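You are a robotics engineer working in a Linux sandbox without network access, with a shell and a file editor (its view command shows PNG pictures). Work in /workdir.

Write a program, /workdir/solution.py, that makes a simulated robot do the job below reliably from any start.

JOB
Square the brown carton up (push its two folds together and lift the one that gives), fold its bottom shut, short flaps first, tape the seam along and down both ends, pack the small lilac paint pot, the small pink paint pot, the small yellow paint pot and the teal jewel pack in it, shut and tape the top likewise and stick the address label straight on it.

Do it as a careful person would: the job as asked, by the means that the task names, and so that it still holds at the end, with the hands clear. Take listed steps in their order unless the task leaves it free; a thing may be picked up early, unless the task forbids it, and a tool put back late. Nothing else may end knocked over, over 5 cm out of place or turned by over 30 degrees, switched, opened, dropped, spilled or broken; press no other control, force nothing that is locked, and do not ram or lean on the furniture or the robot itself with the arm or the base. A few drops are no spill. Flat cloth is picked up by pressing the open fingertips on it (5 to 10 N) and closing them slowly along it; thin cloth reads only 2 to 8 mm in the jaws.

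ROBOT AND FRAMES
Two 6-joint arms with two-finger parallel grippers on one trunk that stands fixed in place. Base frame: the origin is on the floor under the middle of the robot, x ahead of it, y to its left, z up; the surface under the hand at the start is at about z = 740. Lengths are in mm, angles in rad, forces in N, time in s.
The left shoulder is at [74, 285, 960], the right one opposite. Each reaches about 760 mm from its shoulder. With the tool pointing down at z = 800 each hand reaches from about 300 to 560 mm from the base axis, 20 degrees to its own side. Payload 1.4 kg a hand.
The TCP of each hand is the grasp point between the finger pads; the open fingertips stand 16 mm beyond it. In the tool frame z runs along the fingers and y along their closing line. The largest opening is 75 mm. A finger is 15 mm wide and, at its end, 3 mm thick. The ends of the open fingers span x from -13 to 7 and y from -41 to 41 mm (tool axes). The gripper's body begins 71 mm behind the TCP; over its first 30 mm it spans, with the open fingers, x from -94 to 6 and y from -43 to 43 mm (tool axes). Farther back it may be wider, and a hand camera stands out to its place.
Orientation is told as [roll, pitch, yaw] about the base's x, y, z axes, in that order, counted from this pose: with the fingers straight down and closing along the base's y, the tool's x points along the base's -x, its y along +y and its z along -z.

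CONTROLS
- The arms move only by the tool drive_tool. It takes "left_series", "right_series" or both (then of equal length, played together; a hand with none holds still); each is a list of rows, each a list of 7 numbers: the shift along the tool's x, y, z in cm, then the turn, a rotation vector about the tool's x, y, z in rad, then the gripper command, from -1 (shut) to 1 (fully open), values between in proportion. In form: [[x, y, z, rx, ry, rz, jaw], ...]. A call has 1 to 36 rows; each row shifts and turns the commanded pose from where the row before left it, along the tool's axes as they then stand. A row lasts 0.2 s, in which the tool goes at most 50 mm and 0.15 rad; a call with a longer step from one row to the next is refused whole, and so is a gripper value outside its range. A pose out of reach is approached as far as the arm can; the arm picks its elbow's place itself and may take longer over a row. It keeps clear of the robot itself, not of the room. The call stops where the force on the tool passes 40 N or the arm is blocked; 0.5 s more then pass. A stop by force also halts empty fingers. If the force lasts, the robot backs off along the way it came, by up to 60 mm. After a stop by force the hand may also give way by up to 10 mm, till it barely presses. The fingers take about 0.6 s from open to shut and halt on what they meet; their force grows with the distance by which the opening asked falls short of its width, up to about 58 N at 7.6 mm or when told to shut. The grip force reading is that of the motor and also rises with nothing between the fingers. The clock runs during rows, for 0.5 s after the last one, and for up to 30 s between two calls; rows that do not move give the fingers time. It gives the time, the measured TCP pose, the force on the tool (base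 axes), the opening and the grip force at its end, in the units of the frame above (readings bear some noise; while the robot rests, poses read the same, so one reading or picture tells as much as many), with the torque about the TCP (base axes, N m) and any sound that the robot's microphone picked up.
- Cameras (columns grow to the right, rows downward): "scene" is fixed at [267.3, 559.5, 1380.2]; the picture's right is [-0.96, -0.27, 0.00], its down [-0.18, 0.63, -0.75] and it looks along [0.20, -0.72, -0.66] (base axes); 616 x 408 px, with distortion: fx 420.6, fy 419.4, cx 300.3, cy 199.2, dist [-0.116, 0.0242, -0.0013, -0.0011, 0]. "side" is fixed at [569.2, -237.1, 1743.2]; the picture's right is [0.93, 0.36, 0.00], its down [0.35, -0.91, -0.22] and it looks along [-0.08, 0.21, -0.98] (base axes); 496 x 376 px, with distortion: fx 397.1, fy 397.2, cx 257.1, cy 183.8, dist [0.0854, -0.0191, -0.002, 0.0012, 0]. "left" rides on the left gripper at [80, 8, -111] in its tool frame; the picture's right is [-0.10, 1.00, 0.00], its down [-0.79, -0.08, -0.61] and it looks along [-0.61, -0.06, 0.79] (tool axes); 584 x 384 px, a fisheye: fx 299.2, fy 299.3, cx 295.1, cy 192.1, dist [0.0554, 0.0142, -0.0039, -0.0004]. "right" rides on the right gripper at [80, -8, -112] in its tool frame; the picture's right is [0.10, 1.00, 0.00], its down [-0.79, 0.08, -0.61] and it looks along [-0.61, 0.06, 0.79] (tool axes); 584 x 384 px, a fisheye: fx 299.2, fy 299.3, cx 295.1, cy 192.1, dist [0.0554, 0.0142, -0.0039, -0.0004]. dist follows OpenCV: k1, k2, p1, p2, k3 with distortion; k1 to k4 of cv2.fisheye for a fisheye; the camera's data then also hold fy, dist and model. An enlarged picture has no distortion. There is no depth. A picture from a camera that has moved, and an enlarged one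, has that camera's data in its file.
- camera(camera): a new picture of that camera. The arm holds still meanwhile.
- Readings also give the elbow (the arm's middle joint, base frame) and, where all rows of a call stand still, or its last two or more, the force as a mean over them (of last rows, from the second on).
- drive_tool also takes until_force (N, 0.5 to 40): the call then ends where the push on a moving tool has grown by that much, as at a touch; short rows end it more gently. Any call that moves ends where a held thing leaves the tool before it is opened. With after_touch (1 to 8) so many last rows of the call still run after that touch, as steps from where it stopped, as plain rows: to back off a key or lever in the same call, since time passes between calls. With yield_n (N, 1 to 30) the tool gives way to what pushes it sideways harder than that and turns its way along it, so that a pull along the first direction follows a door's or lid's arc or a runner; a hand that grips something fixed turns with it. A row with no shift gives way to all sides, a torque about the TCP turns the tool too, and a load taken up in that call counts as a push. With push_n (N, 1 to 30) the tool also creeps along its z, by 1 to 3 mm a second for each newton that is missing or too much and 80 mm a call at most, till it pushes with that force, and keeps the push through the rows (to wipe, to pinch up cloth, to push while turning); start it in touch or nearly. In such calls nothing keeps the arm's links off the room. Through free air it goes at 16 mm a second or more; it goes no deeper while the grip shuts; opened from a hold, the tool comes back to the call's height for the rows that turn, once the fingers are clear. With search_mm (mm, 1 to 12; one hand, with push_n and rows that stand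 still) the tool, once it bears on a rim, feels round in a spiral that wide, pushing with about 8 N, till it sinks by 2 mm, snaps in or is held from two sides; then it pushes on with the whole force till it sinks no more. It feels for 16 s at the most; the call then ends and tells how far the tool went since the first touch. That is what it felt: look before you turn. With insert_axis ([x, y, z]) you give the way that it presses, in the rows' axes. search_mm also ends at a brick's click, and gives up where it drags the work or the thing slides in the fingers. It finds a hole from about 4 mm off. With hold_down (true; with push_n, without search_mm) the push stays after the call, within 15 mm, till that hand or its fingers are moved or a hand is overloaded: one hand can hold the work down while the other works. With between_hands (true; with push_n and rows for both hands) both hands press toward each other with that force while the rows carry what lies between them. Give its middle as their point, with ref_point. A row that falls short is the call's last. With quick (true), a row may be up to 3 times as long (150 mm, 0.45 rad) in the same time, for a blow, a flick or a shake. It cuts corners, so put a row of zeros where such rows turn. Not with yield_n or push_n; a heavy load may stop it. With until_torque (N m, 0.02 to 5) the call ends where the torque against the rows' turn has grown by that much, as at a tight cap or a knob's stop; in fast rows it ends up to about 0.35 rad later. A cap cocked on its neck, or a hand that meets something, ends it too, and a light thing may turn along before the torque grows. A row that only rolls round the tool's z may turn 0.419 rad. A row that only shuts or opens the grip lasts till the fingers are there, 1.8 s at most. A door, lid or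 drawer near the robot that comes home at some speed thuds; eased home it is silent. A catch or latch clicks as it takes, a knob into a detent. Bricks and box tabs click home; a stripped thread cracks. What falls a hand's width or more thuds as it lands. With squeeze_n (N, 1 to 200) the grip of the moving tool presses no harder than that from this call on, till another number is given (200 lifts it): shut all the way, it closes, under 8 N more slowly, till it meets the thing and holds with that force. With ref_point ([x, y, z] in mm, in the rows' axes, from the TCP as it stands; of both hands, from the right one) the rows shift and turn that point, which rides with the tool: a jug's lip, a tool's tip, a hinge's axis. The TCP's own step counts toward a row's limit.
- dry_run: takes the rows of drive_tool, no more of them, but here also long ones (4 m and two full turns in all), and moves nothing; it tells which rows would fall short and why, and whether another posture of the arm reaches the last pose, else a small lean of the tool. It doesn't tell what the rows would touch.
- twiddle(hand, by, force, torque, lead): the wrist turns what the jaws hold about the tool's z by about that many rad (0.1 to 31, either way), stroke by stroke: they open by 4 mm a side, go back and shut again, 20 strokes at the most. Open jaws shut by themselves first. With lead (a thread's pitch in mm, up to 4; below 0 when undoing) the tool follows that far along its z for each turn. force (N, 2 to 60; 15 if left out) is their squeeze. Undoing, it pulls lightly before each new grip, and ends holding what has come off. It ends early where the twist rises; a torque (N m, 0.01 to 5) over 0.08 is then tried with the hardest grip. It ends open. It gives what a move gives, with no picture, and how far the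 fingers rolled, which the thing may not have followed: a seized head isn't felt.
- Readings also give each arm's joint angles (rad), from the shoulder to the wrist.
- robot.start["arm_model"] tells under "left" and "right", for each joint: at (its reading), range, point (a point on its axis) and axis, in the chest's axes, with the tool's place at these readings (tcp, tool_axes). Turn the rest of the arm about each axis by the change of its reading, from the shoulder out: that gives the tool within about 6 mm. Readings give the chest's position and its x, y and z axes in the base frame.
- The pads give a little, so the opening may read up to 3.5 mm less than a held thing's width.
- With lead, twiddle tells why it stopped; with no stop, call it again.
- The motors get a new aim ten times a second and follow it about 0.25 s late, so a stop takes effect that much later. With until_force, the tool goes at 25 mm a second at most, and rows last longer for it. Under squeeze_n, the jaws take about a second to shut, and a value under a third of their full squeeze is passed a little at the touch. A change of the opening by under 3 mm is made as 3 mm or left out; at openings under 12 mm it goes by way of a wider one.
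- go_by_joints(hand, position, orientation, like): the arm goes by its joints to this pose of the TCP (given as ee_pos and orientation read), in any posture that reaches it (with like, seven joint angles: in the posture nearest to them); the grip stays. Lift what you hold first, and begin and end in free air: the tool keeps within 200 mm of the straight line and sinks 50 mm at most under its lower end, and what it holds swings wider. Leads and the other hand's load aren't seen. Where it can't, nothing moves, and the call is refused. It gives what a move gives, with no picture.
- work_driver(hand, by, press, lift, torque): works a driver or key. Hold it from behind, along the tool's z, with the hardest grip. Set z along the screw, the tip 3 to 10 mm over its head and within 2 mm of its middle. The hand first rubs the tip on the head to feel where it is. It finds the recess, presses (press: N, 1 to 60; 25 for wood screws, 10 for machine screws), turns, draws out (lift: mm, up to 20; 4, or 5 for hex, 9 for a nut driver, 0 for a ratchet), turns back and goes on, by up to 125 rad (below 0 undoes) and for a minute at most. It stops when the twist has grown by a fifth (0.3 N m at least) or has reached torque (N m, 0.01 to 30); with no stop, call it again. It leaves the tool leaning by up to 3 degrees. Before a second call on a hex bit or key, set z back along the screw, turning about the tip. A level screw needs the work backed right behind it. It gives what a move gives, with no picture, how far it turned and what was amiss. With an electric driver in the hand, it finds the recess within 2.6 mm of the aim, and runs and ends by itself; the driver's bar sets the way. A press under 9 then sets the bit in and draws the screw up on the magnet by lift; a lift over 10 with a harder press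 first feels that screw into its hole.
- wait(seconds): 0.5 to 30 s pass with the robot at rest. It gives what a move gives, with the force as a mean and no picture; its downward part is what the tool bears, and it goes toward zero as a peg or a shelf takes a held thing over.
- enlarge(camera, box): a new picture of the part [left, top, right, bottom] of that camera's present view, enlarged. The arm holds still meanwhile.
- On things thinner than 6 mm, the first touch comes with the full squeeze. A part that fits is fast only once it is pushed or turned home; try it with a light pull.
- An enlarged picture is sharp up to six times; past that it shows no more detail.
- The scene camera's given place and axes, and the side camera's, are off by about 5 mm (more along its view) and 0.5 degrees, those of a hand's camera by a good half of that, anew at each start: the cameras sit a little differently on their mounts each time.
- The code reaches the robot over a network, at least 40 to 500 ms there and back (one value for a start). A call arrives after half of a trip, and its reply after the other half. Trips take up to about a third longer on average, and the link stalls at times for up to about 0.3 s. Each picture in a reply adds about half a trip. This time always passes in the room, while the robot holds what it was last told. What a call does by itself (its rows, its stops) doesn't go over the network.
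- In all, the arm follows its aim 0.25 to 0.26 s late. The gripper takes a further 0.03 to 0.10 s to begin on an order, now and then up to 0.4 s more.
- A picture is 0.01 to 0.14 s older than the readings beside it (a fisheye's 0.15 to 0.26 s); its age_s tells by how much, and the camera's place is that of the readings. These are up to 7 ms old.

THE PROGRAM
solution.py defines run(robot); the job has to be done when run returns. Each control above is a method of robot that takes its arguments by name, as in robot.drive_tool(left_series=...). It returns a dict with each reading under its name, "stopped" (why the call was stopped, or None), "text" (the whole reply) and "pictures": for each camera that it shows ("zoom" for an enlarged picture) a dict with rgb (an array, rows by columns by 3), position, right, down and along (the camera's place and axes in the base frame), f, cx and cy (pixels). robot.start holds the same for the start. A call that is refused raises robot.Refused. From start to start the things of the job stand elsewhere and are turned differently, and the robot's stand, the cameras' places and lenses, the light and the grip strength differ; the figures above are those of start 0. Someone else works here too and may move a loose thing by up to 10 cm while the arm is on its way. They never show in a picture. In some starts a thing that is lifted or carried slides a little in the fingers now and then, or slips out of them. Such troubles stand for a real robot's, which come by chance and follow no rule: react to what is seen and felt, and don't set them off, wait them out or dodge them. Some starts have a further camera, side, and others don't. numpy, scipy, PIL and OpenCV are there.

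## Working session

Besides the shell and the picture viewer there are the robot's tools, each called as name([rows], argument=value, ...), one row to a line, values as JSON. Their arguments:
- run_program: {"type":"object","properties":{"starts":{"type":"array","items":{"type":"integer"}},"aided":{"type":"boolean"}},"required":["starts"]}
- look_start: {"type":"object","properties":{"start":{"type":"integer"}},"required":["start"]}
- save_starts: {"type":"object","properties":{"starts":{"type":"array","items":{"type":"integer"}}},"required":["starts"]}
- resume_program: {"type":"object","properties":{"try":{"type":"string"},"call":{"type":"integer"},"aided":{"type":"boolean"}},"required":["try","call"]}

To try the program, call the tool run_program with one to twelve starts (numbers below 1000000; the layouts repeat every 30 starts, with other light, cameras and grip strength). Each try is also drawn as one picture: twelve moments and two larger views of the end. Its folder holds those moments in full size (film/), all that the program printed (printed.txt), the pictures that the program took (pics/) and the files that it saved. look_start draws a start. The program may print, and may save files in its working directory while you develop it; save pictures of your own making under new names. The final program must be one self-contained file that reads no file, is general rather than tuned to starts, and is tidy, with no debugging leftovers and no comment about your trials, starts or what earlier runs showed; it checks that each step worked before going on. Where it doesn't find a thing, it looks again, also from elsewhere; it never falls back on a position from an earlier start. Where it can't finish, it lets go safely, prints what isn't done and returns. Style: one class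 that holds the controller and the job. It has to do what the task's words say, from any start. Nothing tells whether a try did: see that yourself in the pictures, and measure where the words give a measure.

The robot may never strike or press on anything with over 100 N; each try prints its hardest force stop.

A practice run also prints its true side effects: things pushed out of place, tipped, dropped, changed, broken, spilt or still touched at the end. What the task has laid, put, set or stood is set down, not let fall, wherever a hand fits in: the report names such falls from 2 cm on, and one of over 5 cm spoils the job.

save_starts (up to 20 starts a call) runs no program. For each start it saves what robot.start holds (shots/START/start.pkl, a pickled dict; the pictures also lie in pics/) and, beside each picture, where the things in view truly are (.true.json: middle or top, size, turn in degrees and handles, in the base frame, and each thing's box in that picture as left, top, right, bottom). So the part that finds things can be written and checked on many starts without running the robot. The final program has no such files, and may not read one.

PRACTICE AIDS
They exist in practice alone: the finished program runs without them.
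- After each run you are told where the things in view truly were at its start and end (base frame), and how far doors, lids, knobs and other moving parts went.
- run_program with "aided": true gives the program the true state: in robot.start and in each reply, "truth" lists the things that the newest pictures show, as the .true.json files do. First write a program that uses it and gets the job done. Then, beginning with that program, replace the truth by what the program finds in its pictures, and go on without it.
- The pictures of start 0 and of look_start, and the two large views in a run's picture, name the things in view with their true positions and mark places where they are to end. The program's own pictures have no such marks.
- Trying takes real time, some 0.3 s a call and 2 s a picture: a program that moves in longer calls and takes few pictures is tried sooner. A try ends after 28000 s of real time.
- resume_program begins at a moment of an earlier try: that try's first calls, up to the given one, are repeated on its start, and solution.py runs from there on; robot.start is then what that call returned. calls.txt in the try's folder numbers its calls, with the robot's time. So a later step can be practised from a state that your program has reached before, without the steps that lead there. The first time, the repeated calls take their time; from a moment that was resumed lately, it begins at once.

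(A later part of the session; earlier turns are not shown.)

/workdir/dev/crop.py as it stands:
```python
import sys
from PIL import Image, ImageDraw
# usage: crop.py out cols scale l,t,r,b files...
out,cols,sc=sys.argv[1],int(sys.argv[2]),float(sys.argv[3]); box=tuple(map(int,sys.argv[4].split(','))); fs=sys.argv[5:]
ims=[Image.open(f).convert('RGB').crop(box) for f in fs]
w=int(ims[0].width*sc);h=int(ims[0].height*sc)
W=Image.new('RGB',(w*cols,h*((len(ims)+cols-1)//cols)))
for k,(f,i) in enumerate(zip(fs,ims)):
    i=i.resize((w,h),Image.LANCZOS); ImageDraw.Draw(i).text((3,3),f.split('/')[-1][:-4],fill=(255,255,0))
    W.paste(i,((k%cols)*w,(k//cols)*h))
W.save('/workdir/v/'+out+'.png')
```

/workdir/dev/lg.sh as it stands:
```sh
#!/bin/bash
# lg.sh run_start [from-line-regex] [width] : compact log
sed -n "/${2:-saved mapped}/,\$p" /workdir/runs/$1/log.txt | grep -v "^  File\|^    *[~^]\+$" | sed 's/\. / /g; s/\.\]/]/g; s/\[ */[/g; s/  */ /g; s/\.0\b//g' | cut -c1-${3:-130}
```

```bash
cd /workdir; cat src/h_erect.py src/i_fold.py
```

```text
    # ------------------------------------------------------------ from the flat blank to a standing carton

    def slide_blank(self, station):
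        """Press a fingertip of each hand on the blank, the right one folding it flat if need be, and draw it to its place."""
        def sliding(hand, x, azimuth, tilt):
            way = touch((x, 15, 750), aim(azimuth, tilt), -UP)
            ways = towed(way._replace(force=-4 * UP), self.places['blank'], station, 2.5)
            rises = [self.far_fold(a)[0] - self.far_fold(2)[0] for a in np.arange(self.places['blank'].shape[0], 12, -12)]
            down = [shifted(way, rise, force=-4 * UP) if hand == 'right' else shifted(way, rise + 20 * UP) for rise in rises]
            top = (down + [way])[0]._replace(force=STILL)
            return ([shifted(top, 60 * UP)], [shifted(top, 14 * UP)], down + [way._replace(force=-4 * UP)], ways,
                    [shifted(ways[-1], 10 * UP, force=STILL), shifted(ways[-1], 60 * UP, force=STILL)])

        place, task = self.places['blank'], {}
        for h, xs in zip(HANDS, ((60, 20), (-190, -150))):
            ahead = bearing((place.at + station.at) / 2 - BASE[h]) - (place.yaw + station.yaw) / 2 + 15 * SIDE[h]
            task[h] = sliding, [(x, ahead + d, tilt) for tilt in (15, 30, 45, 58) for x in xs for d in (0, -25, 25)]
        plan = self.approach('blank', task)
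        self.follow(plan, 1, hold=1)
        self.follow(plan, 2, step=6, hold=1)
        self.follow(plan, 3, step=10, swing=.05, hold=1)
        self.follow(plan, 4, step=15)
        self.note('blank', station._replace(shape=(2,)))
        self.inspect('blank')

    @staticmethod
    def far_fold(opening):
        """The fold that rises as the blank opens, and the push toward the other fold that keeps it rising."""
        fold = vec(SLACK - LENGTH / 2, 0, TABLE + BOARD) + WIDTH * heading(180 - opening)[[0, 2, 1]]
        return fold, unit(vec(SLACK + LENGTH / 2, 0, TABLE) - fold) * np.interp(opening, (8, 15, 25, 35, 50, 108), (22, 18, 13, 9, 6.5, 5))

    def stopping(self, openings, azimuth, tilt):
        """The left fingertip, leaning away on the table, stops the lower layer at the near fold."""
        def stop(opening, push):
            R = lean(azimuth, -np.interp(opening, (50, 108), (32, 50)), tilt)
            return touch((SLACK + LENGTH / 2 + 5, 0, TABLE + 1.5), R, -UP, (-push, 0, -2 - .07 * push))

        way, last = (stop(a, 0)._replace(force=STILL) for a in (2, openings[-1]))
        return ([shifted(way, vec(8, 0, 60))], [shifted(way, vec(1, 0, 14))], [stop(2, 0), stop(2, 0), stop(2, 4)],
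                [stop(a, self.far_fold(a)[1][0]) for a in openings],
                [last, shifted(last, vec(12, 0, 20)), shifted(last, vec(50, 0, 65))])

    def breaking(self, hand, azimuth, tilt):
        """The shut right fingers overhang the far fold, lift it and push till the layers part."""
        def wedge(opening, push):
            R = lean(azimuth, -6 - .1 * opening, tilt)
            return Way(self.far_fold(opening)[0] + BOARD * UP - R @ vec(1.5, 5.5, 4), R, 0, vec(push))

        rising = (9, 10, 15, 25, 35, 50, 65)
        if hand == 'left':
            legs = self.stopping((2, *rising), azimuth, tilt)
            first = legs[3][0]
            legs[3][:2] = [first._replace(force=first.force * share) for share in (.4, self.effort)]
            legs[4][:0] = [legs[3][-1]._replace(force=legs[3][-1].force * share) for share in (.7, .5)]
            return legs
        way = wedge(2, STILL)
        return ([shifted(way, vec(-22, 0, 60))], [shifted(way, vec(-20, 0, 14))],
                [shifted(way, vec(-18, 0, 1)), wedge(2, (1, 0, -1)), wedge(2, (5, 0, -1))],
                [wedge(9, self.far_fold(9)[1] * .4)] + [wedge(a, self.far_fold(a)[1] * (self.effort if a == 9 else 1)) for a in rising],
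                [wedge(48, (2, 0, -1)), wedge(36, STILL), shifted(wedge(30, STILL), vec(-20, 0, 15)), shifted(wedge(30, STILL), vec(-30, 0, 60))])

    def squaring(self, hand, azimuth, tilt):
        """The open right fingers straddle the far fold and take it over, beyond square."""
        R, now = lean(azimuth, 22, tilt), self.places['blank'].shape[0]

        def cradle(opening, force=STILL):
            fold = self.far_fold(opening)[0] + BOARD * UP
            return touch(fold + vec(-BOARD + 19 / math.tan(deg(max(opening, 90))), 0, -19) + 25 * R[:, 1], R, -UP, force, 50)

        now = now if now > 12 else 25
        openings = np.linspace(now + 6, 108, 7)
        if hand == 'left':
            return self.stopping(openings, azimuth, tilt)
        way, square = cradle(now), cradle(90)
        return ([shifted(way, vec(-24, 0, 60))], [shifted(way, vec(-22, 0, 20))],
                [shifted(way, vec(-20, 0, 3)), cradle(now, (1, 0, -1)), cradle(now, (4, 0, -1))],
                [cradle(a, self.far_fold(a)[1] - 2 * UP) for a in openings], [cradle(108, (1, 0, -11))] * 3,
                [cradle(a, (1.5, 0, -push)) for a, push in ((118, 10), (126, 9), (131, 8))],
                [cradle(a, (0, 0, -2)) for a in (122, 108, 95)] + [shifted(square, vec(x, 0, z)) for x, z in ((-10, 6), (-45, 12), (-75, 50))])

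    def open_blank(self, task, expected):
        """Push the blank's folds together; returns the angle at which it stays."""
        plan = self.approach('blank', task)
        self.follow(plan, 1, step=15)
        self.settle(*HANDS)
        self.follow(plan, 2, step=5, hold=1)
        self.follow(plan, 3, step=6)
        self.follow(plan, 4, step=12)
        if len(plan['right']) > 5:
            self.note('blank', self.places['blank']._replace(shape=(108,)))
            self.stand_by('left')
            self.follow(plan, 5, ['right'], step=6)
            for _ in range(2):
                self.call('wait', seconds=30)
            self.follow(plan, 6, ['right'], step=8)
        self.note('blank', self.places['blank']._replace(shape=(expected,)))
        return self.inspect('blank').shape[0]

    def tipping(self, hand, azimuth, tilt):
        """Pinched near its bottom flaps and lifted, the tube swings down onto its top flaps.

        The right fingertip presses a little higher than the left one, which keeps the tube from folding up again.
        """
        side, opening = SIDE[hand], max(self.places['blank'].shape[0], 80)
        R, inward = lean(azimuth, -42 * side, tilt), vec(-side, 0, 0)

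        def pinch(y, z, gap=0, force=min(4.3 + .35 * self.slips, 5)):
            higher = np.interp(z, (820, 900), (min(8 + 2 * self.slips, 12), 0)) * (hand == 'right')
            return touch((side * (113.5 + gap) - 25 / math.tan(deg(opening)), y, z + higher), R, inward, force * inward)

        rising = (37, 800), (37, 840), (37, 880), (37, 900), (15, 903), (-10, 904), (-35, 901)
        return ([pinch(37, 860, 55, 0)], [pinch(37, 772, 22, 0), pinch(37, 768, 12, 0)], [pinch(37, 768)],
                [pinch(*point) for point in rising], [pinch(-35, 901, 0, 0), pinch(-35, 905, 45, 0)])

    def tip_up(self, task):
        """Stand the tube up; False if it is still lying."""
        plan = self.approach('blank', task)
        self.follow(plan, 1, step=15)
        self.settle(*HANDS)
        self.follow(plan, 2, step=4, hold=2)
        self.follow(plan, 3, step=9, hold=2)
        self.follow(plan, 4, step=12)
        lying = self.places['blank']
        standing = Place(lying.at + turn('z', lying.yaw) @ vec(-2, -85, 0), lying.yaw, (RIM['bottom'], 180 - lying.shape[0], 0, 0, 0, 0))
        return self.tell_apart({'blank': lying, 'carton': standing}) == 'carton'

    def erect(self):
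        """Square the blank up and stand it on its top flaps."""
        def gripping(hand, azimuth, tilt):
            R, out = lean(azimuth, -42 * SIDE[hand], tilt), vec(SIDE[hand], 0, 0)
            return out @ R[:, 0] < -.17 and beside(R, out)

        def crept(hand, *style):
            return [[shifted(way, vec(12 * (hand == 'left'), 0, 0)) for way in leg] for leg in self.squaring(hand, *style)]

        stops = [(-90 + d, tilt) for tilt in (5, 20, 30) for d in (0, -20, 20)]
        pinches = [(-90 + d, tilt) for tilt in (20, 30, 10, 0, 40, -10) for d in (0, -6, 6, -12, 12, -19, 19)]
        breaking = {'left': (self.breaking, stops), 'right': (self.breaking, [(-90, tilt) for tilt in (12, 22, 32, 42)])}
        squaring = {'left': (self.squaring, stops), 'right': (self.squaring, [(-90, tilt) for tilt in (15, 25, 35, 45, 5)])}
        tipping = {h: (self.tipping, [style for style in pinches if gripping(h, *style)]) for h in HANDS}
        ideal = Place(vec(*WORK, 0) + vec(0, 10 + 2 * self.table.yaw, 0), 95 + self.table.yaw / 2)
        feet = np.c_[np.vstack([lattice((-95, 95), (-105, 105)), [(-170, 0)]]), np.zeros(5)]
        tasks = [breaking, {h: (crept, styles) for h, (_, styles) in squaring.items()}, tipping]
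        for k in range(9):
            if 'carton' in self.places:
                return
            opening = self.places['blank'].shape[0]
            to_do = [tipping] if opening > 76 else [squaring, tipping]
            if opening < 13 or self.rehearse('blank', self.places['blank'], to_do)[0] < max(-4 * k, -14):
                self.position('blank', self.slide_blank, ideal, range(-24, 25, 8), tasks, feet)
                if k == 0:
                    self.gather()
            opening = self.places['blank'].shape[0]
            if opening > 76:
                self.slips += not self.tip_up(tipping)
            else:
                opened = self.open_blank(*((breaking, 25) if opening < 13 else (squaring, 85))) > 13
                self.effort = 1.1 if opened else min(self.effort + .15, 1.4)
        raise Trouble('the carton does not square up')

    # ------------------------------------------------------------ moving the carton and folding its flaps

    @staticmethod
    def pinches(out, ahead):
        """Tool axes for a fingertip on a wall that faces out, the handiest first. Its back edge would slip."""
        styles = itertools.product(range(-90, 91, 10), (0, 25, -25, 40, -40, 50, -50, 65, -65), range(-15, 91, 15))
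        styles = sorted(styles, key=lambda style: abs(style[0]) + abs(style[1]) + abs(style[2] - 30))
        return [R for swing, sideways, tilt in styles for R in [lean(ahead + swing, sideways, tilt)] if out @ R[:, 0] < -.08 and beside(R, out)]

    def sliding(self, hand, end, out, R):
        now = self.places['carton']
        way = touch(out * (113.5, 78.5, 0) + UP * min(now.shape[0] - 28, 840), R, -out, -4.5 * out)
        ways, away = towed(way, now, end, .4 + .2 * len(self.packed)), turn('z', end.yaw - now.yaw) @ out
        return ([shifted(way, 45 * out + 15 * UP, force=STILL)], [shifted(way, 12 * out, force=STILL)], [way], ways,
                [shifted(ways[-1], gap * away, force=STILL) for gap in (0, 40)])

    def stage(self, station):
        """How far toward a place the carton can be slid with one pinch, and the task of doing so."""
        now, best, least = self.places['carton'], None, -15
        for share in vec(1, .8, .65, .5, .35, .2) * min(1, 60 / abs(station.yaw - now.yaw + 1e-6)):
            end = now._replace(at=now.at + (station.at - now.at) * share, yaw=now.yaw + (station.yaw - now.yaw) * share)
            yaw = (now.yaw + end.yaw) / 2
            for wall in sorted(range(-180, 181, 90), key=lambda wall: abs(wall + yaw - 90))[:2]:
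                task = {h: (self.sliding, [(end, out, R) for R in self.pinches(out, bearing((now.at + end.at) / 2 - BASE[h]) - yaw)])
                        for h in HANDS for out in [SIDE[h] * heading(wall)]}
                value = self.rehearse('carton', now, [task], GOODS, least + 3)[0]
                if value > least + 3:
                    best, least = (share, end, task), value
                if least > 6:
                    return best
        if best is None:
            raise Trouble('the hands cannot get at the carton')
        return best

    def bring(self, station):
        """Pinch the carton between a fingertip of each hand and slide it to its place, in stages if need be."""
        for _ in range(5):
            share, end, task = self.stage(station)
            self.clear_for('carton', task)
            plan = self.approach('carton', task)
            self.follow(plan, 1, step=15)
            self.settle(*HANDS, tries=1)
            self.follow(plan, 2, step=4, hold=2)
            self.follow(plan, 3, step=9, swing=.05, hold=2)
            self.follow(plan, 4, step=12)
            self.note('carton', end)
            self.locate('carton')
            if share == 1:
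                return

    def usual(self, at, yaw):
        """A place for the carton, moved to the right where the table leaves the tape gun little room."""
        return Place(vec(*at, 0) - vec(0, .35, 0) * max(145 - self.inset(vec(400, 300, 0)), 0), yaw)

    def set_up(self, yaw, swings, tasks, at=WORK, overhang=15, sweep=0):
        """Have the carton stand where some tasks can be done."""
        feet = np.c_[lattice((overhang - 114, 114 - overhang), (overhang - 79, 79 - overhang)), np.zeros(4)]
        self.position('carton', self.bring, self.usual(at, yaw), swings, tasks, feet, sweep)

    def expect(self, short=None, long=None):
        """Note the angle at which the short or the long flaps should now stand."""
        place = self.places['carton']
        flaps = [old if new is None else new for old, new in zip(place.shape[2:], (long, short) * 2)]
        self.note('carton', place._replace(shape=(*place.shape[:2], *flaps)))

    def read_flaps(self, *angles):
        """See at which of some angles each long flap stands."""
        views, place = self.pictures_of(self.middle('carton')), self.places['carton']
        starts = [place._replace(shape=(*place.shape[:2], right, 90, left, 90)) for right in angles for left in angles]
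        self.note('carton', max((fit(views, standing_carton, start, (6, *KINDS['carton'].spread)) for start in starts),
                                key=lambda place: place.match))

    def tucking(self, hand, swing):
        """A fingertip takes a short flap over and on down, so that it springs back no higher than level."""
        side, rim = SIDE[hand], self.places['carton'].shape[0]

        def push(angle, force=0, gap=0, tilt=86):
            out, on = hinged(vec(-side, 0, 0), angle)
            R = aim(90 + 90 * side + swing * np.interp(angle, (20, 70), (1, .3)),
                    np.interp(angle, (0, 35, 90, 120, 150), (tilt, 55, 50, 32, 15)))
            return touch(vec(111.8 * side, 0, rim - 4) + 60 * out - (2 + gap) * on, R, on, force * on)

        return ([shifted(push(0, gap=40), 15 * UP)], [push(0, gap=10)], [push(0, 2), push(18, 4), push(35, 5)],
                [push(a, 5) for a in (55, 75, 90, 105, 120, 135, 150)],
                [push(a) for a in (135, 120, 105, 90, 60)] + [shifted(push(0, gap=25, tilt=50), 30 * UP)])

    def lag(self, plan, leg):
        """How far a hand has stayed behind at the end of a leg, in the direction in which it pushes."""
        return max((legs[leg][-1].p - self.pose(h)[0]) @ unit(legs[leg][-1].force) for h, legs in plan.items())

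    def fold_shorts(self):
        """Fold both short flaps in together; long flaps that lean into their way are first drawn apart."""
        task, blocked = {h: (self.tucking, [(swing * SIDE[h],) for swing in (12, 18, 24)]) for h in HANDS}, False
        for _ in range(4):
            if blocked or max(self.places['carton'].shape[2::2]) > 4.5:
                self.spread()
            self.set_up(90, (0, -5, 5, -10, 10, 15), [task])
            plan = self.approach('carton', task)
            self.follow(plan, 1, step=15)
            self.settle(*HANDS, tries=1)
            blocked = self.follow(plan, 2, step=8, hold=2) or self.lag(plan, 2) > 15
            if blocked:
                self.move(**{h: legs[1] + legs[0] for h, legs in plan.items()}, step=12)
                self.inspect('carton')
                continue
            folded = not self.follow(plan, 3, step=8, hold=10) and self.lag(plan, 3) < 8
            self.follow(plan, 4, step=14)
            self.expect(short=90)
            self.locate('carton')
            if folded:
                return
        raise Trouble('the short flaps do not go down')

    def edging(self, hand, angles, azimuth, tilt):
        """Level fingers bear on a long flap's edge and draw it through some angles."""
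        side, shape = SIDE[hand], self.places['carton'].shape
        rim, now = shape[0], min(shape[3 + side], 50)

        def edge(angle):
            out, on = hinged(vec(0, -side, 0), angle)
            R = aim(azimuth, np.interp(angle, (68, 90), (tilt, 78)))
            point = vec(15 * side, 77 * side, rim) + FLAP * out - on * np.interp(angle, (0, 30), (0, 1.7))
            draw = 7.5 * np.clip((angle - now) / (8 + .6 * max(now, 0)), -.5, 1)
            return Way(point - R @ vec(7, 0, 3), R, 0, on * draw - out * np.interp(angle, (0, 20, 70), (11, 9, 0)))

        first, last, clear = edge(now), edge(angles[-1]), np.interp(angles[-1], (0, 90), (35, 75))
        return ([shifted(first, 48 * UP, force=STILL)], [shifted(first, 9 * UP, force=STILL)], [first],
                [edge(max(angle, now) if angle > 0 else angle) for angle in angles],
                [shifted(last, shift, force=STILL) for shift in (20 * UP, clear * UP, vec(0, 70 * side, clear + 20))])

    def drawing(self, *angles):
        return {h: (self.edging, [(angles, azimuth, tilt) for tilt in (92, 86) for azimuth in azimuths])
                for h, azimuths in zip(HANDS, ((-90, -78, -102, -66), (66, 59, 53)))}

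    def draw_longs(self, task):
        """Draw both long flaps together; returns by how much each hand has stayed too high."""
        plan = self.approach('carton', task)
        self.follow(plan, 1, step=15, hold=1)
        self.settle(*HANDS)
        self.follow(plan, 2, hold=1)
        self.follow(plan, 3, step=6, hold=10)
        above = vec([self.pose(h)[0][2] - plan[h][3][-1].p[2] for h in HANDS])
        self.follow(plan, 4, step=14)
        return above

    def spread(self):
        task = self.drawing(-5, -10, -14)
        self.set_up(28, range(-12, 19, 6), [task])
        self.draw_longs(task)
        self.expect(long=-5)
        self.inspect('carton')

    def fold_longs(self, later, sweep):
        """Crease both long flaps shut together; they spring back about half way."""
        task = self.drawing(8, 16, 26, 38, 50, 62, 76, 90)
        for _ in range(3):
            self.set_up(28, range(-12, 19, 6), [task, *later], sweep=sweep)
            above = self.draw_longs(task)
            if -9 < above.min() and above.max() < 27:
                self.expect(long=47)
                return self.inspect('carton')
            self.read_flaps(47, 5)
            self.inspect('carton')
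        raise Trouble('the long flaps do not fold')
```

```bash
cd /workdir; dev/lg.sh 100_start29 'saved square' 200 | head -70
```

```text
== saved square up at call 181 t 363.9
#181 t364 > close bottom 50
#181 t364 >> fold_shorts
#181 t364 >>> choose_station carton (400 19 90°) 0 70
 station (400 19 90°) 
#181 t364 >>> bring (400 19 90°)
#187 saw carton (510 57 103°) [917 86 -2 -1 0 -0] m0.88 err [-3.3 5.2] -0.9°
#187 T: bw=86 lw=94 rw=94 ([513, 52, 911], -76) 90
#188 leg 1 l err [4 -5 5] F [-2 1 3] w0 r err [-9 -1 -11] F [6 0 -2] w0 
#189 T: bw=86 lw=94 rw=94 ([513, 52, 911], -76) 90
#191 leg 2 l err [6 1 4] F [-4 5 2] w0 r err [-1 -2 -3] F [7 -4 -0] w0 
#192 T: bw=94 lw=85 rw=85 ([514, 62, 911], -77) 90
#193 leg 3 l err [6 1 5] F [3 5 -3] w0 r err [-3 -0 -2] F [3 -6 -2] w0 
#194 T: bw=95 lw=84 rw=84 ([405, 30, 911], -92) 90
#195 leg 4 l err [3 -2 1] F [-1 -1 -3] w0 r err [-1 1 -1] F [4 1 -2] w0 
#196 T: bw=95 lw=84 rw=84 ([404, 30, 911], -92) 90
#200 saw carton (404 18 89°) [917 93 1 -2 1 0] m0.71 err [0.3 -12 ] 0.8°
#200 T: bw=95 lw=84 rw=84 ([404, 30, 911], -92) 90
#200 t397 >>> choose_station carton (400 19 90°) 0 100
 station (404 18 89°) stay
#206 saw carton (402 21 88°) [917 95 1 -2 4 -2] m0.86 err [-1.6 -9 ] 0.2°
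#206 T: bw=95 lw=84 rw=84 ([404, 30, 911], -92) 90
#207 leg 1 l err [1 -1 1] F [0 2 2] w0 r err [-5 1 -4] F [-0 -2 3] w0 
#208 T: bw=95 lw=84 rw=84 ([404, 30, 911], -92) 90
#210 leg 2 l err [11 -7 8] F [-2 3 1] w0 r err [1 3 2] F [-3 -4 2] w0 
#211 T: lb=41 rb=35 bw=93 lw=86 rw=86 ([406, 31, 911], -96) 90
#212 leg 3 l err [-1 11 -3] F [-5 1 0] w0 r err [-3 -15 -6] F [-4 -0 -0] w0 
#213 T: lb=157 rb=167 ft=2 bw=93 lw=86 rw=86 ([404, 29, 911], -97) 90
#214 leg 4 l err [3 -4 5] F [0 -1 -2] w0 r err [3 -1 -2] F [0 1 -3] w0 
#215 T: lb=94 rb=96 ([404, 27, 911], -97) 90
#219 saw carton (404 23 84°) [917 93 -3 90 -1 90] m0.79 err [-0.4 -3.8] 0.6°
#219 T: lb=94 rb=96 ([404, 27, 911], -97) 90
== saved fold_shorts at call 219 t 423.5
#219 t424 >> fold_longs 50
#219 t424 >>> choose_station carton (400 19 28°) 50 70
 station (400 19 28°) 
#219 t424 >>> bring (400 19 28°)
#225 saw carton (402 24 83°) [917 94 1 89 -1 92] m0.80 err [-1.6 -3.2] -0°
#225 T: lb=94 rb=96 ([404, 27, 911], -97) 90
#226 leg 1 l err [-2 -4 -1] F [1 1 2] w0 r err [-4 -0 -3] F [0 -1 2] w0 
#227 T: lb=94 rb=96 ([404, 27, 911], -97) 90
#229 leg 2 l err [4 1 2] F [0 7 3] w0 r err [4 -2 2] F [-5 -7 2] w0 
#230 T: lb=93 rb=95 ([407, 28, 911], -97) 90
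#231 leg 3 l err [9 -2 6] F [-3 2 0] w0 r err [-0 8 2] F [-4 -7 1] w0 
#232 T: lb=88 rb=95 ([407, 28, 913], -146) 90
#233 leg 4 l err [8 -3 10] F [-6 -2 0] w0 r err [0 -2 -1] F [3 3 -2] w0 
#234 T: lb=88 rb=95 ([407, 27, 911], -145) 90
#238 saw carton (404 25 36°) [917 92 0 90 -2 90] m0.83 err [-3 -2.1] 0.7°
#238 T: lb=88 rb=95 ([407, 27, 911], -145) 90
#240 note: None left hand out of reach, approached as far as the arm can: row 6 (row 6: the arm can't take that pose from this posture; short by 37 mm and 0.035 rad)
#246 saw carton (327 70 54°) [917 94 -0 90 -2 91] m0.79 err [-2.5 -2.8] 0.8°
#246 T: fb=90 lb=91 rb=94 ft=15 ([329, 73, 910], -127) 89
#252 t472 >>>> inspect carton
!! TROUBLE shut and tape the bottom Trouble('the carton is not to be seen') [('set_up', 1788), ('position', 1569), ('bring', 1770), ('approach', 1371), ('inspect', 1238), ('locate', 1232)]
#276 t512 > withdraw
#279 t524 > close bottom 50
#279 t524 >> fold_longs 50
#279 t524 >>> choose_station carton (400 19 28°) 50 70
 station (400 19 28°) 
#279 t524 >>> bring (400 19 28°)
#285 t534 >>>> inspect carton
!! TROUBLE shut and tape the bottom Trouble('the carton is not to be seen') [('set_up', 1788), ('position', 1569), ('bring', 1770), ('approach', 1371), ('inspect', 1238), ('locate', 1232)]
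#309 t575 > withdraw
#312 t587 > close bottom 50
#312 t587 >> fold_longs 50
#312 t587 >>> choose_station carton (400 19 28°) 50 70
 station (400 19 28°) 
#312 t587 >>> bring (400 19 28°)
#318 saw carton (284 139 92°) [917 91 4 88 -1 89] m0.76 err [-0.3 -0.5] 0.5°
#318 T: lb=88 rb=94 ([284, 139, 909], -88) 88
```

```bash
cd /workdir; cat src/e_find.py; cat dev/at.py
```

```text
    # ------------------------------------------------------------ keeping track of things

    def inset(self, points):
        """How far points lie inside the table's near and side edges."""
        own = (points - self.table.at) @ turn('z', self.table.yaw)
        return np.minimum(own[..., 0], np.minimum(own[..., 1], self.table.shape[0] - own[..., 1]))

    def note(self, name, place):
        self.places[name], self.things[name] = place, blocks_of(name, place)
        return place

    def forget(self, name):
        self.things.pop(name, None)
        return self.places.pop(name)

    def search(self, views, name, allowed=True):
        """Find a thing anywhere on the table."""
        kind = KINDS[name]
        for guess in scout(views, kind.marks, kind.yaws, (self.inset(MAP) > 10) & allowed):
            if guess.match > .05:
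                place = fit(views, kind.model, guess._replace(shape=(2,) * (name == 'blank')), (5, *kind.spread))
                if place.match > kind.least - .05 and place.doubt[:2].max() < 4:
                    return place
        return None

    def map_table(self, shots):
        """Find the table and everything on it, and level the calibration by them."""
        shots, found = [self.tinted(shot) for shot in shots], {}
        small = ('tape gun', 'label', *GOODS)
        for names, reaches in ((small[:1], (20, 14, 10, 7, 5, 4)), (small, (8, 6, 4, 3, 3)), ((*small, 'blank', 'card'), ())):
            views = [self.place(shot) for shot in shots]
            self.table = table_frame(views)
            found.update((name, place) for name in names if name not in found
                         for place in [self.search(views, name)] if place)
            self.level(shots, found, reaches)
        for name, place in found.items():
            self.note(name, fit(views, KINDS[name].model, place, (2, *KINDS[name].spread)))
        corner, axes, width = self.table.at, turn('z', self.table.yaw), self.table.shape[0]
        self.things['room'] = [block(corner, axes, (-900, -500, 0), (1500, 2, 2000))]
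        beside = ((MAP - corner) @ axes)[(votes(views, 'teal', TABLE + 20) > .3) & (self.inset(MAP) < 0)]
        beside = beside[(beside[:, 0] > 0) & (beside[:, 1] > width)]
        if len(beside) > 100:
            low, high = np.percentile(beside, (1, 99), 0)
            self.things['room'].append(block(corner, axes, (*low[:2] - 10, 0), (*high[:2] + 10, TABLE + 45)))
        for h in HANDS:
            self.goal[h] = Way(*self.pose(h), *self.goal[h][2:])

    def pictures_of(self, point):
        """Views from the fixed cameras, and from the hand cameras that face a point."""
        names = list(self.fixed)
        for h in HANDS:
            (p, R), (offset, axes) = self.pose(h), self.mount[h]
            if unit(point - p - R @ offset) @ R @ axes[:, 2] > .55:
                names.append(h)
        return [self.look(name) for name in names]

    def watch(self, hand, point, distance, aside=0):
        """Take a hand to where its camera has a clear view of a point."""
        offset, axes = self.mount[hand]
        ahead = bearing(point - BASE[hand]) + aside
        for share, tilt, swing in itertools.product((1, .8, 1.25, 1.6), (25, 10, 40, 55, 0), (0, 20, -20, 40, -40)):
            R = aim(ahead - SIDE[hand] * swing, tilt)
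            way = Way(point - R @ (axes @ unit((0, -.3, 1)) * distance * share + offset), R, OPEN, STILL)
            if self.ease(hand, [way], floor=25) > 25:
                with contextlib.suppress(Trouble):
                    return self.travel(hold=4, **{hand: way})
                break
        return self.travel(hold=4, **{hand: PARK[hand]})

    def middle(self, name):
        blocks = self.things[name]
        return np.mean([b.centre for b in blocks], 0)

    def track(self, views, name):
        """A thing's place in some views: where it was last, or else near there. None if it is not made out."""
        def best(starts, spread):
            return max((fit(views, kind.model, start, spread) for start in starts), key=lambda place: place.match)

        kind, last = KINDS[name], self.places[name]
        found = [best([last], (6, *kind.spread))]
        if name == 'blank' and found[0].match < .75:
            found.append(best([last._replace(shape=(opening,)) for opening in (2, 12, 25, 40, 55, 70, 85)], (14, 6, 6)))
        if max(place.match for place in found) < (.62 if name == 'carton' else .72):
            near = norm(MAP - last.at) < 280
            if name in ('blank', 'carton'):
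                lump = [('brown', TABLE + 12 + (self.middle(name)[2] - TABLE) * .8, np.vstack([ring(35), ring(75)]))]
                peak = (next(scout(views, lump, [0], (self.inset(MAP) > 0) & near)).at - self.middle(name))[:2]
                for shape in [last.shape] + [place.shape for place in found[1:] if abs(place.shape[0] - last.shape[0]) > 10]:
                    starts = [nudged(last._replace(shape=shape), np.r_[xy, yaw, np.zeros(len(shape))])
                              for yaw in (0, -20, 20, -40, 40) for xy in np.vstack([(0, 0), peak, peak + ring(45, count=6)])]
                    found.append(best([best(starts, np.r_[30, 15, np.minimum(kind.spread[1:], 2)])], (6, *kind.spread)))
            if name != 'carton':
                found += filter(None, [self.search(views, name, near)])
        place = max(found, key=lambda place: place.match)
        if norm(place.at - last.at) > 6:
            place = best([place], (6, *kind.spread))
        return place if place.match > kind.least and place.doubt[:2].max() < 2.2 else None

    def locate(self, name, hands=HANDS):
        """Measure a thing's place anew; where that fails, some hands go to look from elsewhere."""
        for aside in (0, 35, -35, None):
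            place = self.track(self.pictures_of(self.middle(name)), name)
            if place:
                return self.note(name, place)
            if aside is not None:
                for h in hands:
                    self.watch(h, self.middle(name), 400, aside)
        raise Trouble(f'the {name} is not to be seen')

    def inspect(self, name, hands=HANDS):
        """Step back and measure a thing's place."""
        for h in hands:
            self.watch(h, self.middle(name), 400)
        return self.locate(name, hands)

    def tell_apart(self, states):
        """Of some places, each under the name of its kind, keep the one that the pictures bear out; returns that name."""
        for name, place in states.items():
            self.note(name, place)
        middle = np.mean([self.middle(name) for name in states], 0)
        for aside in (0, 35, -35):
            for h in HANDS:
                self.watch(h, middle, 400, aside)
            views = self.pictures_of(middle)
            found = {name: place for name in states for place in [self.track(views, name)] if place}
            if found:
                for name in states:
                    self.forget(name)
                name = max(found, key=lambda name: found[name].match)
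                self.note(name, found[name])
                return name
        raise Trouble('the carton is not to be seen')

    def seek(self, name):
        """Look all over the table for a thing that has not been seen."""
        for x, y in ((200, 150), (400, 150), (120, 330), (300, 380), (150, 750), (400, 750)):
            point = self.table.at + turn('z', self.table.yaw) @ vec(x, y, TABLE)
            self.watch('right' if y < 500 else 'left', point, 330)
            place = self.search(self.pictures_of(point), name)
            if place:
                return self.note(name, place)
        raise Trouble(f'the {name} is nowhere to be seen')

"""at.py run out cols scale l,t,r,b call... : pictures taken by these calls"""
import sys,re,os,subprocess
run=sys.argv[1]; calls=[l.split() for l in open(f'/workdir/runs/{run}/calls.txt') if l[0].isdigit()]
pics=sorted((f for f in os.listdir(f'/workdir/runs/{run}/pics') if f.endswith('png') and not f.startswith('000')),key=lambda f:int(f.split('_')[0]))
shots=[int(c[0]) for c in calls if c[3] in('camera','enlarge')][-len(pics):]; m=dict(zip(shots,pics))
fs=[f'/workdir/runs/{run}/pics/'+m[int(c)] for c in sys.argv[6:]]
subprocess.run(['python3','/workdir/dev/crop.py',*sys.argv[2:6],*fs])
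```

```bash
cd /workdir; sed -n '1,3p' runs/100_start29/calls.txt | cut -c1-200; grep -E '^ *(23[3-9]|24[0-9]|25[0-9]) ' runs/100_start29/calls.txt | cut -c1-220; cat src/c_motion.py
```

```text
1 0.8 s go_by_joints
2 1.8 s go_by_joints
3 5.1 s drive_tool
233 445.9 s drive_tool
234 446.1 s camera
235 446.4 s camera
236 446.7 s camera
237 447.1 s camera
238 447.4 s camera
239 454.6 s drive_tool
240 456.6 s drive_tool
241 457.6 s go_by_joints
242 462.9 s drive_tool
243 463.1 s camera
244 463.4 s camera
245 463.8 s camera
246 464.1 s camera
247 470.0 s drive_tool
248 472.2 s drive_tool
249 472.4 s camera
250 472.7 s camera
251 473.0 s camera
252 473.3 s camera
253 481.6 s drive_tool
254 485.6 s drive_tool
255 485.8 s camera
256 486.1 s camera
257 486.4 s camera
258 486.8 s camera
259 492.3 s drive_tool
class Packer:
    """The controller and the job."""

    def __init__(self, robot):
        self.robot = robot
        self.reply = robot.start
        self.fixed = [name for name in robot.start['pictures'] if name not in HANDS]
        self.error = {name: np.zeros(18 if name in HANDS else 6) for name in (*HANDS, *self.fixed)}
        self.mount, self.clear, self.command, self.goal, self.bias = {}, {}, {}, {}, {}
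        self.load = dict.fromkeys(HANDS)
        self.contact = dict.fromkeys(HANDS, 10 * UP)
        self.cargo = dict.fromkeys(HANDS)
        self.places, self.things, self.packed, self.heard = {}, {}, [], ''
        self.gun_grip, self.gun_home, self.gun_rest = GUN_GRIP, None, None
        self.table = self.held = self.hold = self.label_azimuth = None
        self.seam, self.stop, self.steer = None, None, 0
        self.closed, self.effort, self.slips = {'bottom': 0, 'top': 0}, 1.1, 0
        self.upset = False
        for hand in HANDS:
            p, R = self.reading(hand)
            view = make_view(hand, robot.start['pictures'][hand])
            self.mount[hand] = (view.at - p) @ R, R.T @ view.R
            self.goal[hand] = Way(jaw=OPEN)
            self.adopt(hand)

    # ------------------------------------------------------------ motion

    def call(self, control, **arguments):
        reply = getattr(self.robot, control)(**arguments)
        if 'left_ee_pos' in reply:
            self.reply = reply
            self.heard += ''.join(line for line in reply['text'].splitlines() if line.startswith('heard'))
        return reply

    def reading(self, hand):
        angles = Rotation.from_euler('xyz', self.reply[hand + '_orientation'])
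        return vec(self.reply[hand + '_ee_pos']), angles.as_matrix() @ FINGERS_DOWN

    def width(self, hand):
        return self.reply[hand + '_width']

    def joints(self, hand):
        """The joints as read, and the torques that they bear."""
        q = inverse(hand, *self.reading(hand))[0]
        beyond = inverse(hand, *self.command[hand])[0] - q
        return q, own_weight(chain(hand, q)) + GAIN * (beyond - np.clip(beyond, -FRICTION, FRICTION) * .7)

    @staticmethod
    def deviation(error, torque):
        """True joint angles less those read."""
        return error[6:12] - FLEX * torque - PLAY * np.tanh(torque / GAIN / .01)

    def true_pose(self, hand, joints, error):
        p, R = chain(hand, joints[0] + self.deviation(error, joints[1]))[:2]
        return BASE[hand] + error[:3] + rot(error[3:6]) @ (p - BASE[hand]), rot(error[3:6]) @ R

    def pose(self, hand):
        return self.true_pose(hand, self.joints(hand), self.error[hand])

    def solve(self, hand, pose):
        """The true joint angles for a pose, and their margin."""
        shift, tilt = self.error[hand][:3], rot(self.error[hand][3:6])
        return inverse(hand, BASE[hand] + (pose[0] - BASE[hand] - shift) @ tilt, tilt.T @ pose[1])

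    def adopt(self, hand, known=True):
        """Take the place where a hand stands as its goal; unless it is known to be so, command it first."""
        self.command[hand] = self.reading(hand)
        if not known:
            with contextlib.suppress(self.robot.Refused):
                self.call('go_by_joints', hand=hand, position=self.reply[hand + '_ee_pos'],
                          orientation=self.reply[hand + '_orientation'])
        self.bias[hand] = np.zeros(6)
        self.goal[hand] = Way(*self.pose(hand), self.goal[hand].jaw, np.zeros(3))

    def order(self, hand, q, bias, force):
        """The pose to command so that the arm truly stands at q while it exerts the force."""
        c = chain(hand, q)
        torque = joint_torque(c, c.p + c.R @ self.contact[hand], force)
        if self.load[hand]:
            weight, centre = self.load[hand]
            torque = torque + joint_torque(c, c.p + c.R @ centre, weight * UP)
        q = q + bias + torque / GAIN - self.deviation(self.error[hand], own_weight(c) + torque)
        return chain(hand, np.clip(q, Q_MIN + .004, Q_MAX - .004))[:2]

    @staticmethod
    def between(hand, a, b, count, by_joints=False):
        """So many even steps from pose a to pose b."""
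        shares = np.arange(1, count + 1) / count
        if by_joints:
            qa, qb = inverse(hand, *a[:2])[0], inverse(hand, *b[:2])[0]
            return [chain(hand, qa + (qb - qa) * s)[:2] for s in shares[:-1]] + [tuple(b[:2])]
        w = rot_vector(a[1].T @ b[1])
        return [(a[0] + (b[0] - a[0]) * s, a[1] @ rot(w * s)) for s in shares]

    @staticmethod
    def stride(a, b, step, swing):
        return max(norm(b[0] - a[0]) / step, norm(rot_vector(a[1].T @ b[1])) / swing)

    def move(self, left=None, right=None, step=25, swing=.1, by_joints=False, hold=0, **options):
        """Lead the hands together through their waypoints; returns why they stopped, if they did."""
        routes = {h: w if isinstance(w, list) else [w] for h, w in zip(HANDS, (left, right)) if w is not None}
        paths = {h: [self.goal[h]] for h in routes}
        for i in range(max(map(len, routes.values()))):
            ends = {h: Way(*(old if new is None else new
                             for new, old in zip(Way(*route[min(i, len(route) - 1)]), paths[h][-1])))
                    for h, route in routes.items()}
            count = max(1, *(math.ceil(norm(ends[h].force - paths[h][-1].force) / 3) for h in routes))
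            while True:
                legs = {h: self.between(h, paths[h][-1], ends[h], count, by_joints) for h in routes}
                excess = max(self.stride(a, b, step, swing)
                             for h in routes for a, b in zip([paths[h][-1]] + legs[h], legs[h]))
                if excess <= 1.001:
                    break
                count = max(count + 1, int(count * excess))
            for h in routes:
                forces = np.linspace(paths[h][-1].force, ends[h].force, count + 1)[1:]
                paths[h] += [Way(*pose, ends[h].jaw, force) for pose, force in zip(legs[h], forces)]
        plans = {}
        for h, path in paths.items():
            path += [path[-1]] * hold
            solved = [self.solve(h, way) for way in path]
            if min(margin for _, margin in solved[1:]) < min(solved[0][1], 0) - .06:
                raise Trouble(f'a pose is out of the {h} arm\'s reach')
            bias, plans[h] = self.bias[h], []
            for (before, _), (q, _), way in zip(solved, solved[1:], path[1:]):
                bias = np.clip(bias + 4 * (q - before), np.minimum(bias, -FRICTION), np.maximum(bias, FRICTION))
                plans[h].append((self.order(h, q, bias, way.force), way, bias))
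        return self.play(plans, **options)

    def play(self, plans, **options):
        """Send planned commands as rows, in as many calls as they take."""
        rows, states = {h: [] for h in plans}, {h: [] for h in plans}
        now = dict(self.command)
        for steps in zip(*plans.values()):
            count = 1 + int(max(self.stride(now[h], step[0], 49, .147) for h, step in zip(plans, steps)))
            for h, (command, way, bias) in zip(plans, steps):
                for pose in self.between(h, now[h], command, count):
                    p, R = now[h]
                    rows[h].append(np.r_[(pose[0] - p) @ R / 10, rot_vector(R.T @ pose[1]),
                                         np.clip(2 * way.jaw / OPEN - 1, -1, 1)].tolist())
                    states[h].append((pose, way, bias))
                    now[h] = pose
        for first in range(0, len(rows[h]), 36):
            reply = self.call('drive_tool', **{h + '_series': rows[h][first:first + 36] for h in plans}, **options)
            for h in plans:
                self.command[h], self.goal[h], self.bias[h] = states[h][first:first + 36][-1]
            known = 'commanded pose is now' in reply['text']
            if reply['stopped'] or known or 'out of reach' in reply['text']:
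                for h in plans:
                    self.adopt(h, known)
                return reply['stopped'] or 'ended early'
        return None

    def settle(self, *hands, tolerance=1.5, tries=2):
        """Work off what friction leaves between free hands and their goals."""
        for _ in range(tries):
            plans = {}
            for h in hands:
                way, pose = self.goal[h], self.pose(h)
                if self.stride(pose, way, tolerance, .012) > 1:
                    q, bias = self.solve(h, way)[0], self.bias[h]
                    lack = q - self.solve(h, pose)[0]
                    bias = bias + np.clip(3 * lack, np.minimum(-FRICTION - bias, lack), np.maximum(FRICTION - bias, lack))
                    bias = np.clip(bias, -4 * FRICTION, 4 * FRICTION)
                    plans[h] = [(self.order(h, q, bias, way.force), way, bias)] * 2
            if not plans:
                return
            self.play(plans)

    def swing_to(self, left=None, right=None, hold=0):
        return self.move(left, right, step=45, swing=.14, by_joints=True, hold=hold)

    def spheres(self, hand, q, way=Way(), true=True):
        """Spheres that cover an arm in a posture: as it truly stands, or as its controller takes it to."""
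        jaw, error = self.goal[hand].jaw if way.jaw is None else way.jaw, self.error[hand]
        if not true:
            return body(chain(hand, q - error[6:12]), jaw)
        spheres = body(chain(hand, q), jaw, self.cargo[hand] if way.cargo is None else way.cargo)
        spheres[:, :3] = BASE[hand] + error[:3] + (spheres[:, :3] - BASE[hand]) @ rot(error[3:6]).T
        return spheres

    def gaps(self, hand, q, way, ignore=()):
        """Room (mm) that a posture leaves to the table, the chest, its own upper arm, the other arm and each thing."""
        def to_robot(spheres, true):
            tool, arm = np.split(spheres, [-len(ARM)])
            theirs = None if other in ignore else self.spheres(other, self.solve(other, self.goal[other])[0], true=true)
            return vec(clearance(spheres, CHEST).min() + 3 + 5 * true, min(clearance(tool, SHOULDER[hand]).min() + 8, apart(tool, arm[:6])),
                       math.inf if theirs is None else apart(spheres, theirs) - (8 if true else 20))

        other, own = HANDS[hand == 'left'], self.spheres(hand, q, way)
        robot = to_robot(own, True)
        if robot.min() < 45:
            robot = np.minimum(robot, to_robot(self.spheres(hand, q, way, False), False))
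        heights = own[:, 2] - own[:, 3] - TABLE
        if 'table' in ignore:
            heights[:2 * len(FINGER)] += 28
            heights[2 * len(FINGER) + len(PALM):-len(ARM)] += 28
        return np.r_[heights.min(), robot, room(own, [b for name, blocks in self.things.items() if name not in ignore for b in blocks])]

    def ease(self, hand, ways, ignore=(), floor=-math.inf):
        """The least room that some poses leave, with 0.01 rad to a joint's limit counted as 1 mm.

        It is not worked out in full once it falls to the floor.
        """
        least, postures = math.inf, []
        for way in ways:
            q, margin = self.solve(hand, way)
            least = min(least, 100 * margin - 100 * (margin < 0))
            postures.append(q)
            if least <= floor:
                return least
        for q, way in zip(postures, ways):
            least = min(least, self.gaps(hand, q, way, ignore).min())
            if least <= floor:
                break
        return least

    def route(self, hand, way, shyness=.1):
        """Waypoints that lead a hand to a pose round everything known; it draws away from what its ends are close to."""
        now = self.goal[hand]
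        wide = Way(jaw=max(now.jaw, way.jaw or 0))
        start, end = self.solve(hand, now)[0], self.solve(hand, way)[0]
        ends = [(q, self.gaps(hand, q, wide) - 3) for q in (start, end)]

        def span(a, b):
            return abs((b - a) * vec(400, 400, 400, 240, 200, 160)).max()

        def fits(q):
            need = np.min([gaps + shyness * max(span(q, at) - 25, 0) for at, gaps in ends], 0)
            outreach = (chain(hand, q).origins[4] - BASE[hand]) @ heading(-SIDE[hand] * math.degrees(q[0]))
            return outreach > 70 and (self.gaps(hand, q, wide) >= np.minimum(need, 22)).all()

        def free(a, b):
            return all(fits(a + (b - a) * share) for share in (np.arange(2 + span(a, b) // 12) * .618 + .5) % 1)

        def pose_of(q):
            return Way(*self.true_pose(hand, (q, np.zeros(6)), np.r_[self.error[hand][:6], np.zeros(6)]), way.jaw)

        if free(start, end):
            return [way]
        rng = np.random.default_rng(0)
        seen = [start], [end]
        lifted = [self.solve(hand, shifted(pose, lift * UP))[0] for lift in (70, 140, 220, 300) for pose in (now, way)]
        for k in range(400 if shyness else 1500):
            q = (start, end, (start + end) / 2)[k % 3] + rng.normal(size=6) * min(.15 + k / 300, .9) + vec(0, -.2, 0, 0, 0, 0)
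            q = np.clip(lifted[k] if k < len(lifted) else q, Q_MIN + .1, Q_MAX - .1)
            if not fits(q) or norm(self.solve(hand, pose_of(q))[0] - q) > .1:
                continue
            for side in (0, 1):
                if free(seen[side][0], q):
                    for mate in sorted(seen[1 - side], key=lambda m: norm(m - q) + norm(m - seen[1 - side][0]))[:4]:
                        if free(q, mate):
                            vias = (mate, q) if side else (q, mate)
                            return [pose_of(via) for via in vias if via is not start and via is not end] + [way]
                    seen[side].append(q)
        if shyness:
            return self.route(hand, way, 0)
        raise Trouble(f'the {hand} arm finds no way round the things on the table')

    def travel(self, hold=0, **ways):
        """Take one hand after the other to its pose, first the one whose pose is freer of the other arm."""
        leeway = {hand: self.gaps(hand, self.solve(hand, way)[0], way)[3] for hand, way in ways.items()}
        order = sorted(ways, key=leeway.get, reverse=True)
        if leeway[order[0]] < 12 and len(order) > 1:
            self.stand_by(order[1])
        for hand in order:
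            for shyness in (.1, .3, .5):
                if not self.swing_to(**{hand: self.route(hand, ways[hand], shyness)}, hold=hold):
                    break
            else:
                raise Trouble(f'the {hand} arm is held up on its way')

    def stand_by(self, hand):
        if self.stride(self.goal[hand], PARK[hand], 20, .2) > 1:
            self.travel(**{hand: PARK[hand]._replace(jaw=OPEN if self.cargo[hand] is None else 0)})

    def grip(self, hand, jaw, **options):
        return self.move(**{hand: Way(jaw=jaw)}, hold=4, **options)

    def begin(self):
        """Make the commanded poses known, then clear the table's view."""
        for h in HANDS:
            self.adopt(h, False)
        self.swing_to(**PARK)
```

```bash
cd /workdir; python3 dev/at.py 100_start29 a 3 1 0,0,616,408 235 243 244 245 249 255 2>&1 | tail -1; ls runs/100_start29 | head -30; ls runs/100_start29/views | sed -n '60,100p' | tr '\n' ' '
```

```text
calls.txt
film
film.png
log.txt
pics
printed.txt
shots.pkl
solution.py
st_181.pkl
st_219.pkl
st_30.pkl
views
187_right.pkl 197_scene.pkl 198_side.pkl 199_left.pkl 200_right.pkl 203_scene.pkl 204_side.pkl 205_left.pkl 206_right.pkl 216_scene.pkl 217_side.pkl 218_left.pkl 219_right.pkl 222_scene.pkl 223_side.pkl 224_left.pkl 225_right.pkl 235_scene.pkl 236_side.pkl 237_left.pkl 238_right.pkl 243_scene.pkl 244_side.pkl 245_left.pkl 246_right.pkl 249_scene.pkl 250_side.pkl 251_left.pkl 252_right.pkl 255_scene.pkl 256_side.pkl 257_left.pkl 258_right.pkl 261_scene.pkl 262_side.pkl 263_left.pkl 264_right.pkl 267_scene.pkl 268_side.pkl 269_left.pkl 270_right.pkl 
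```

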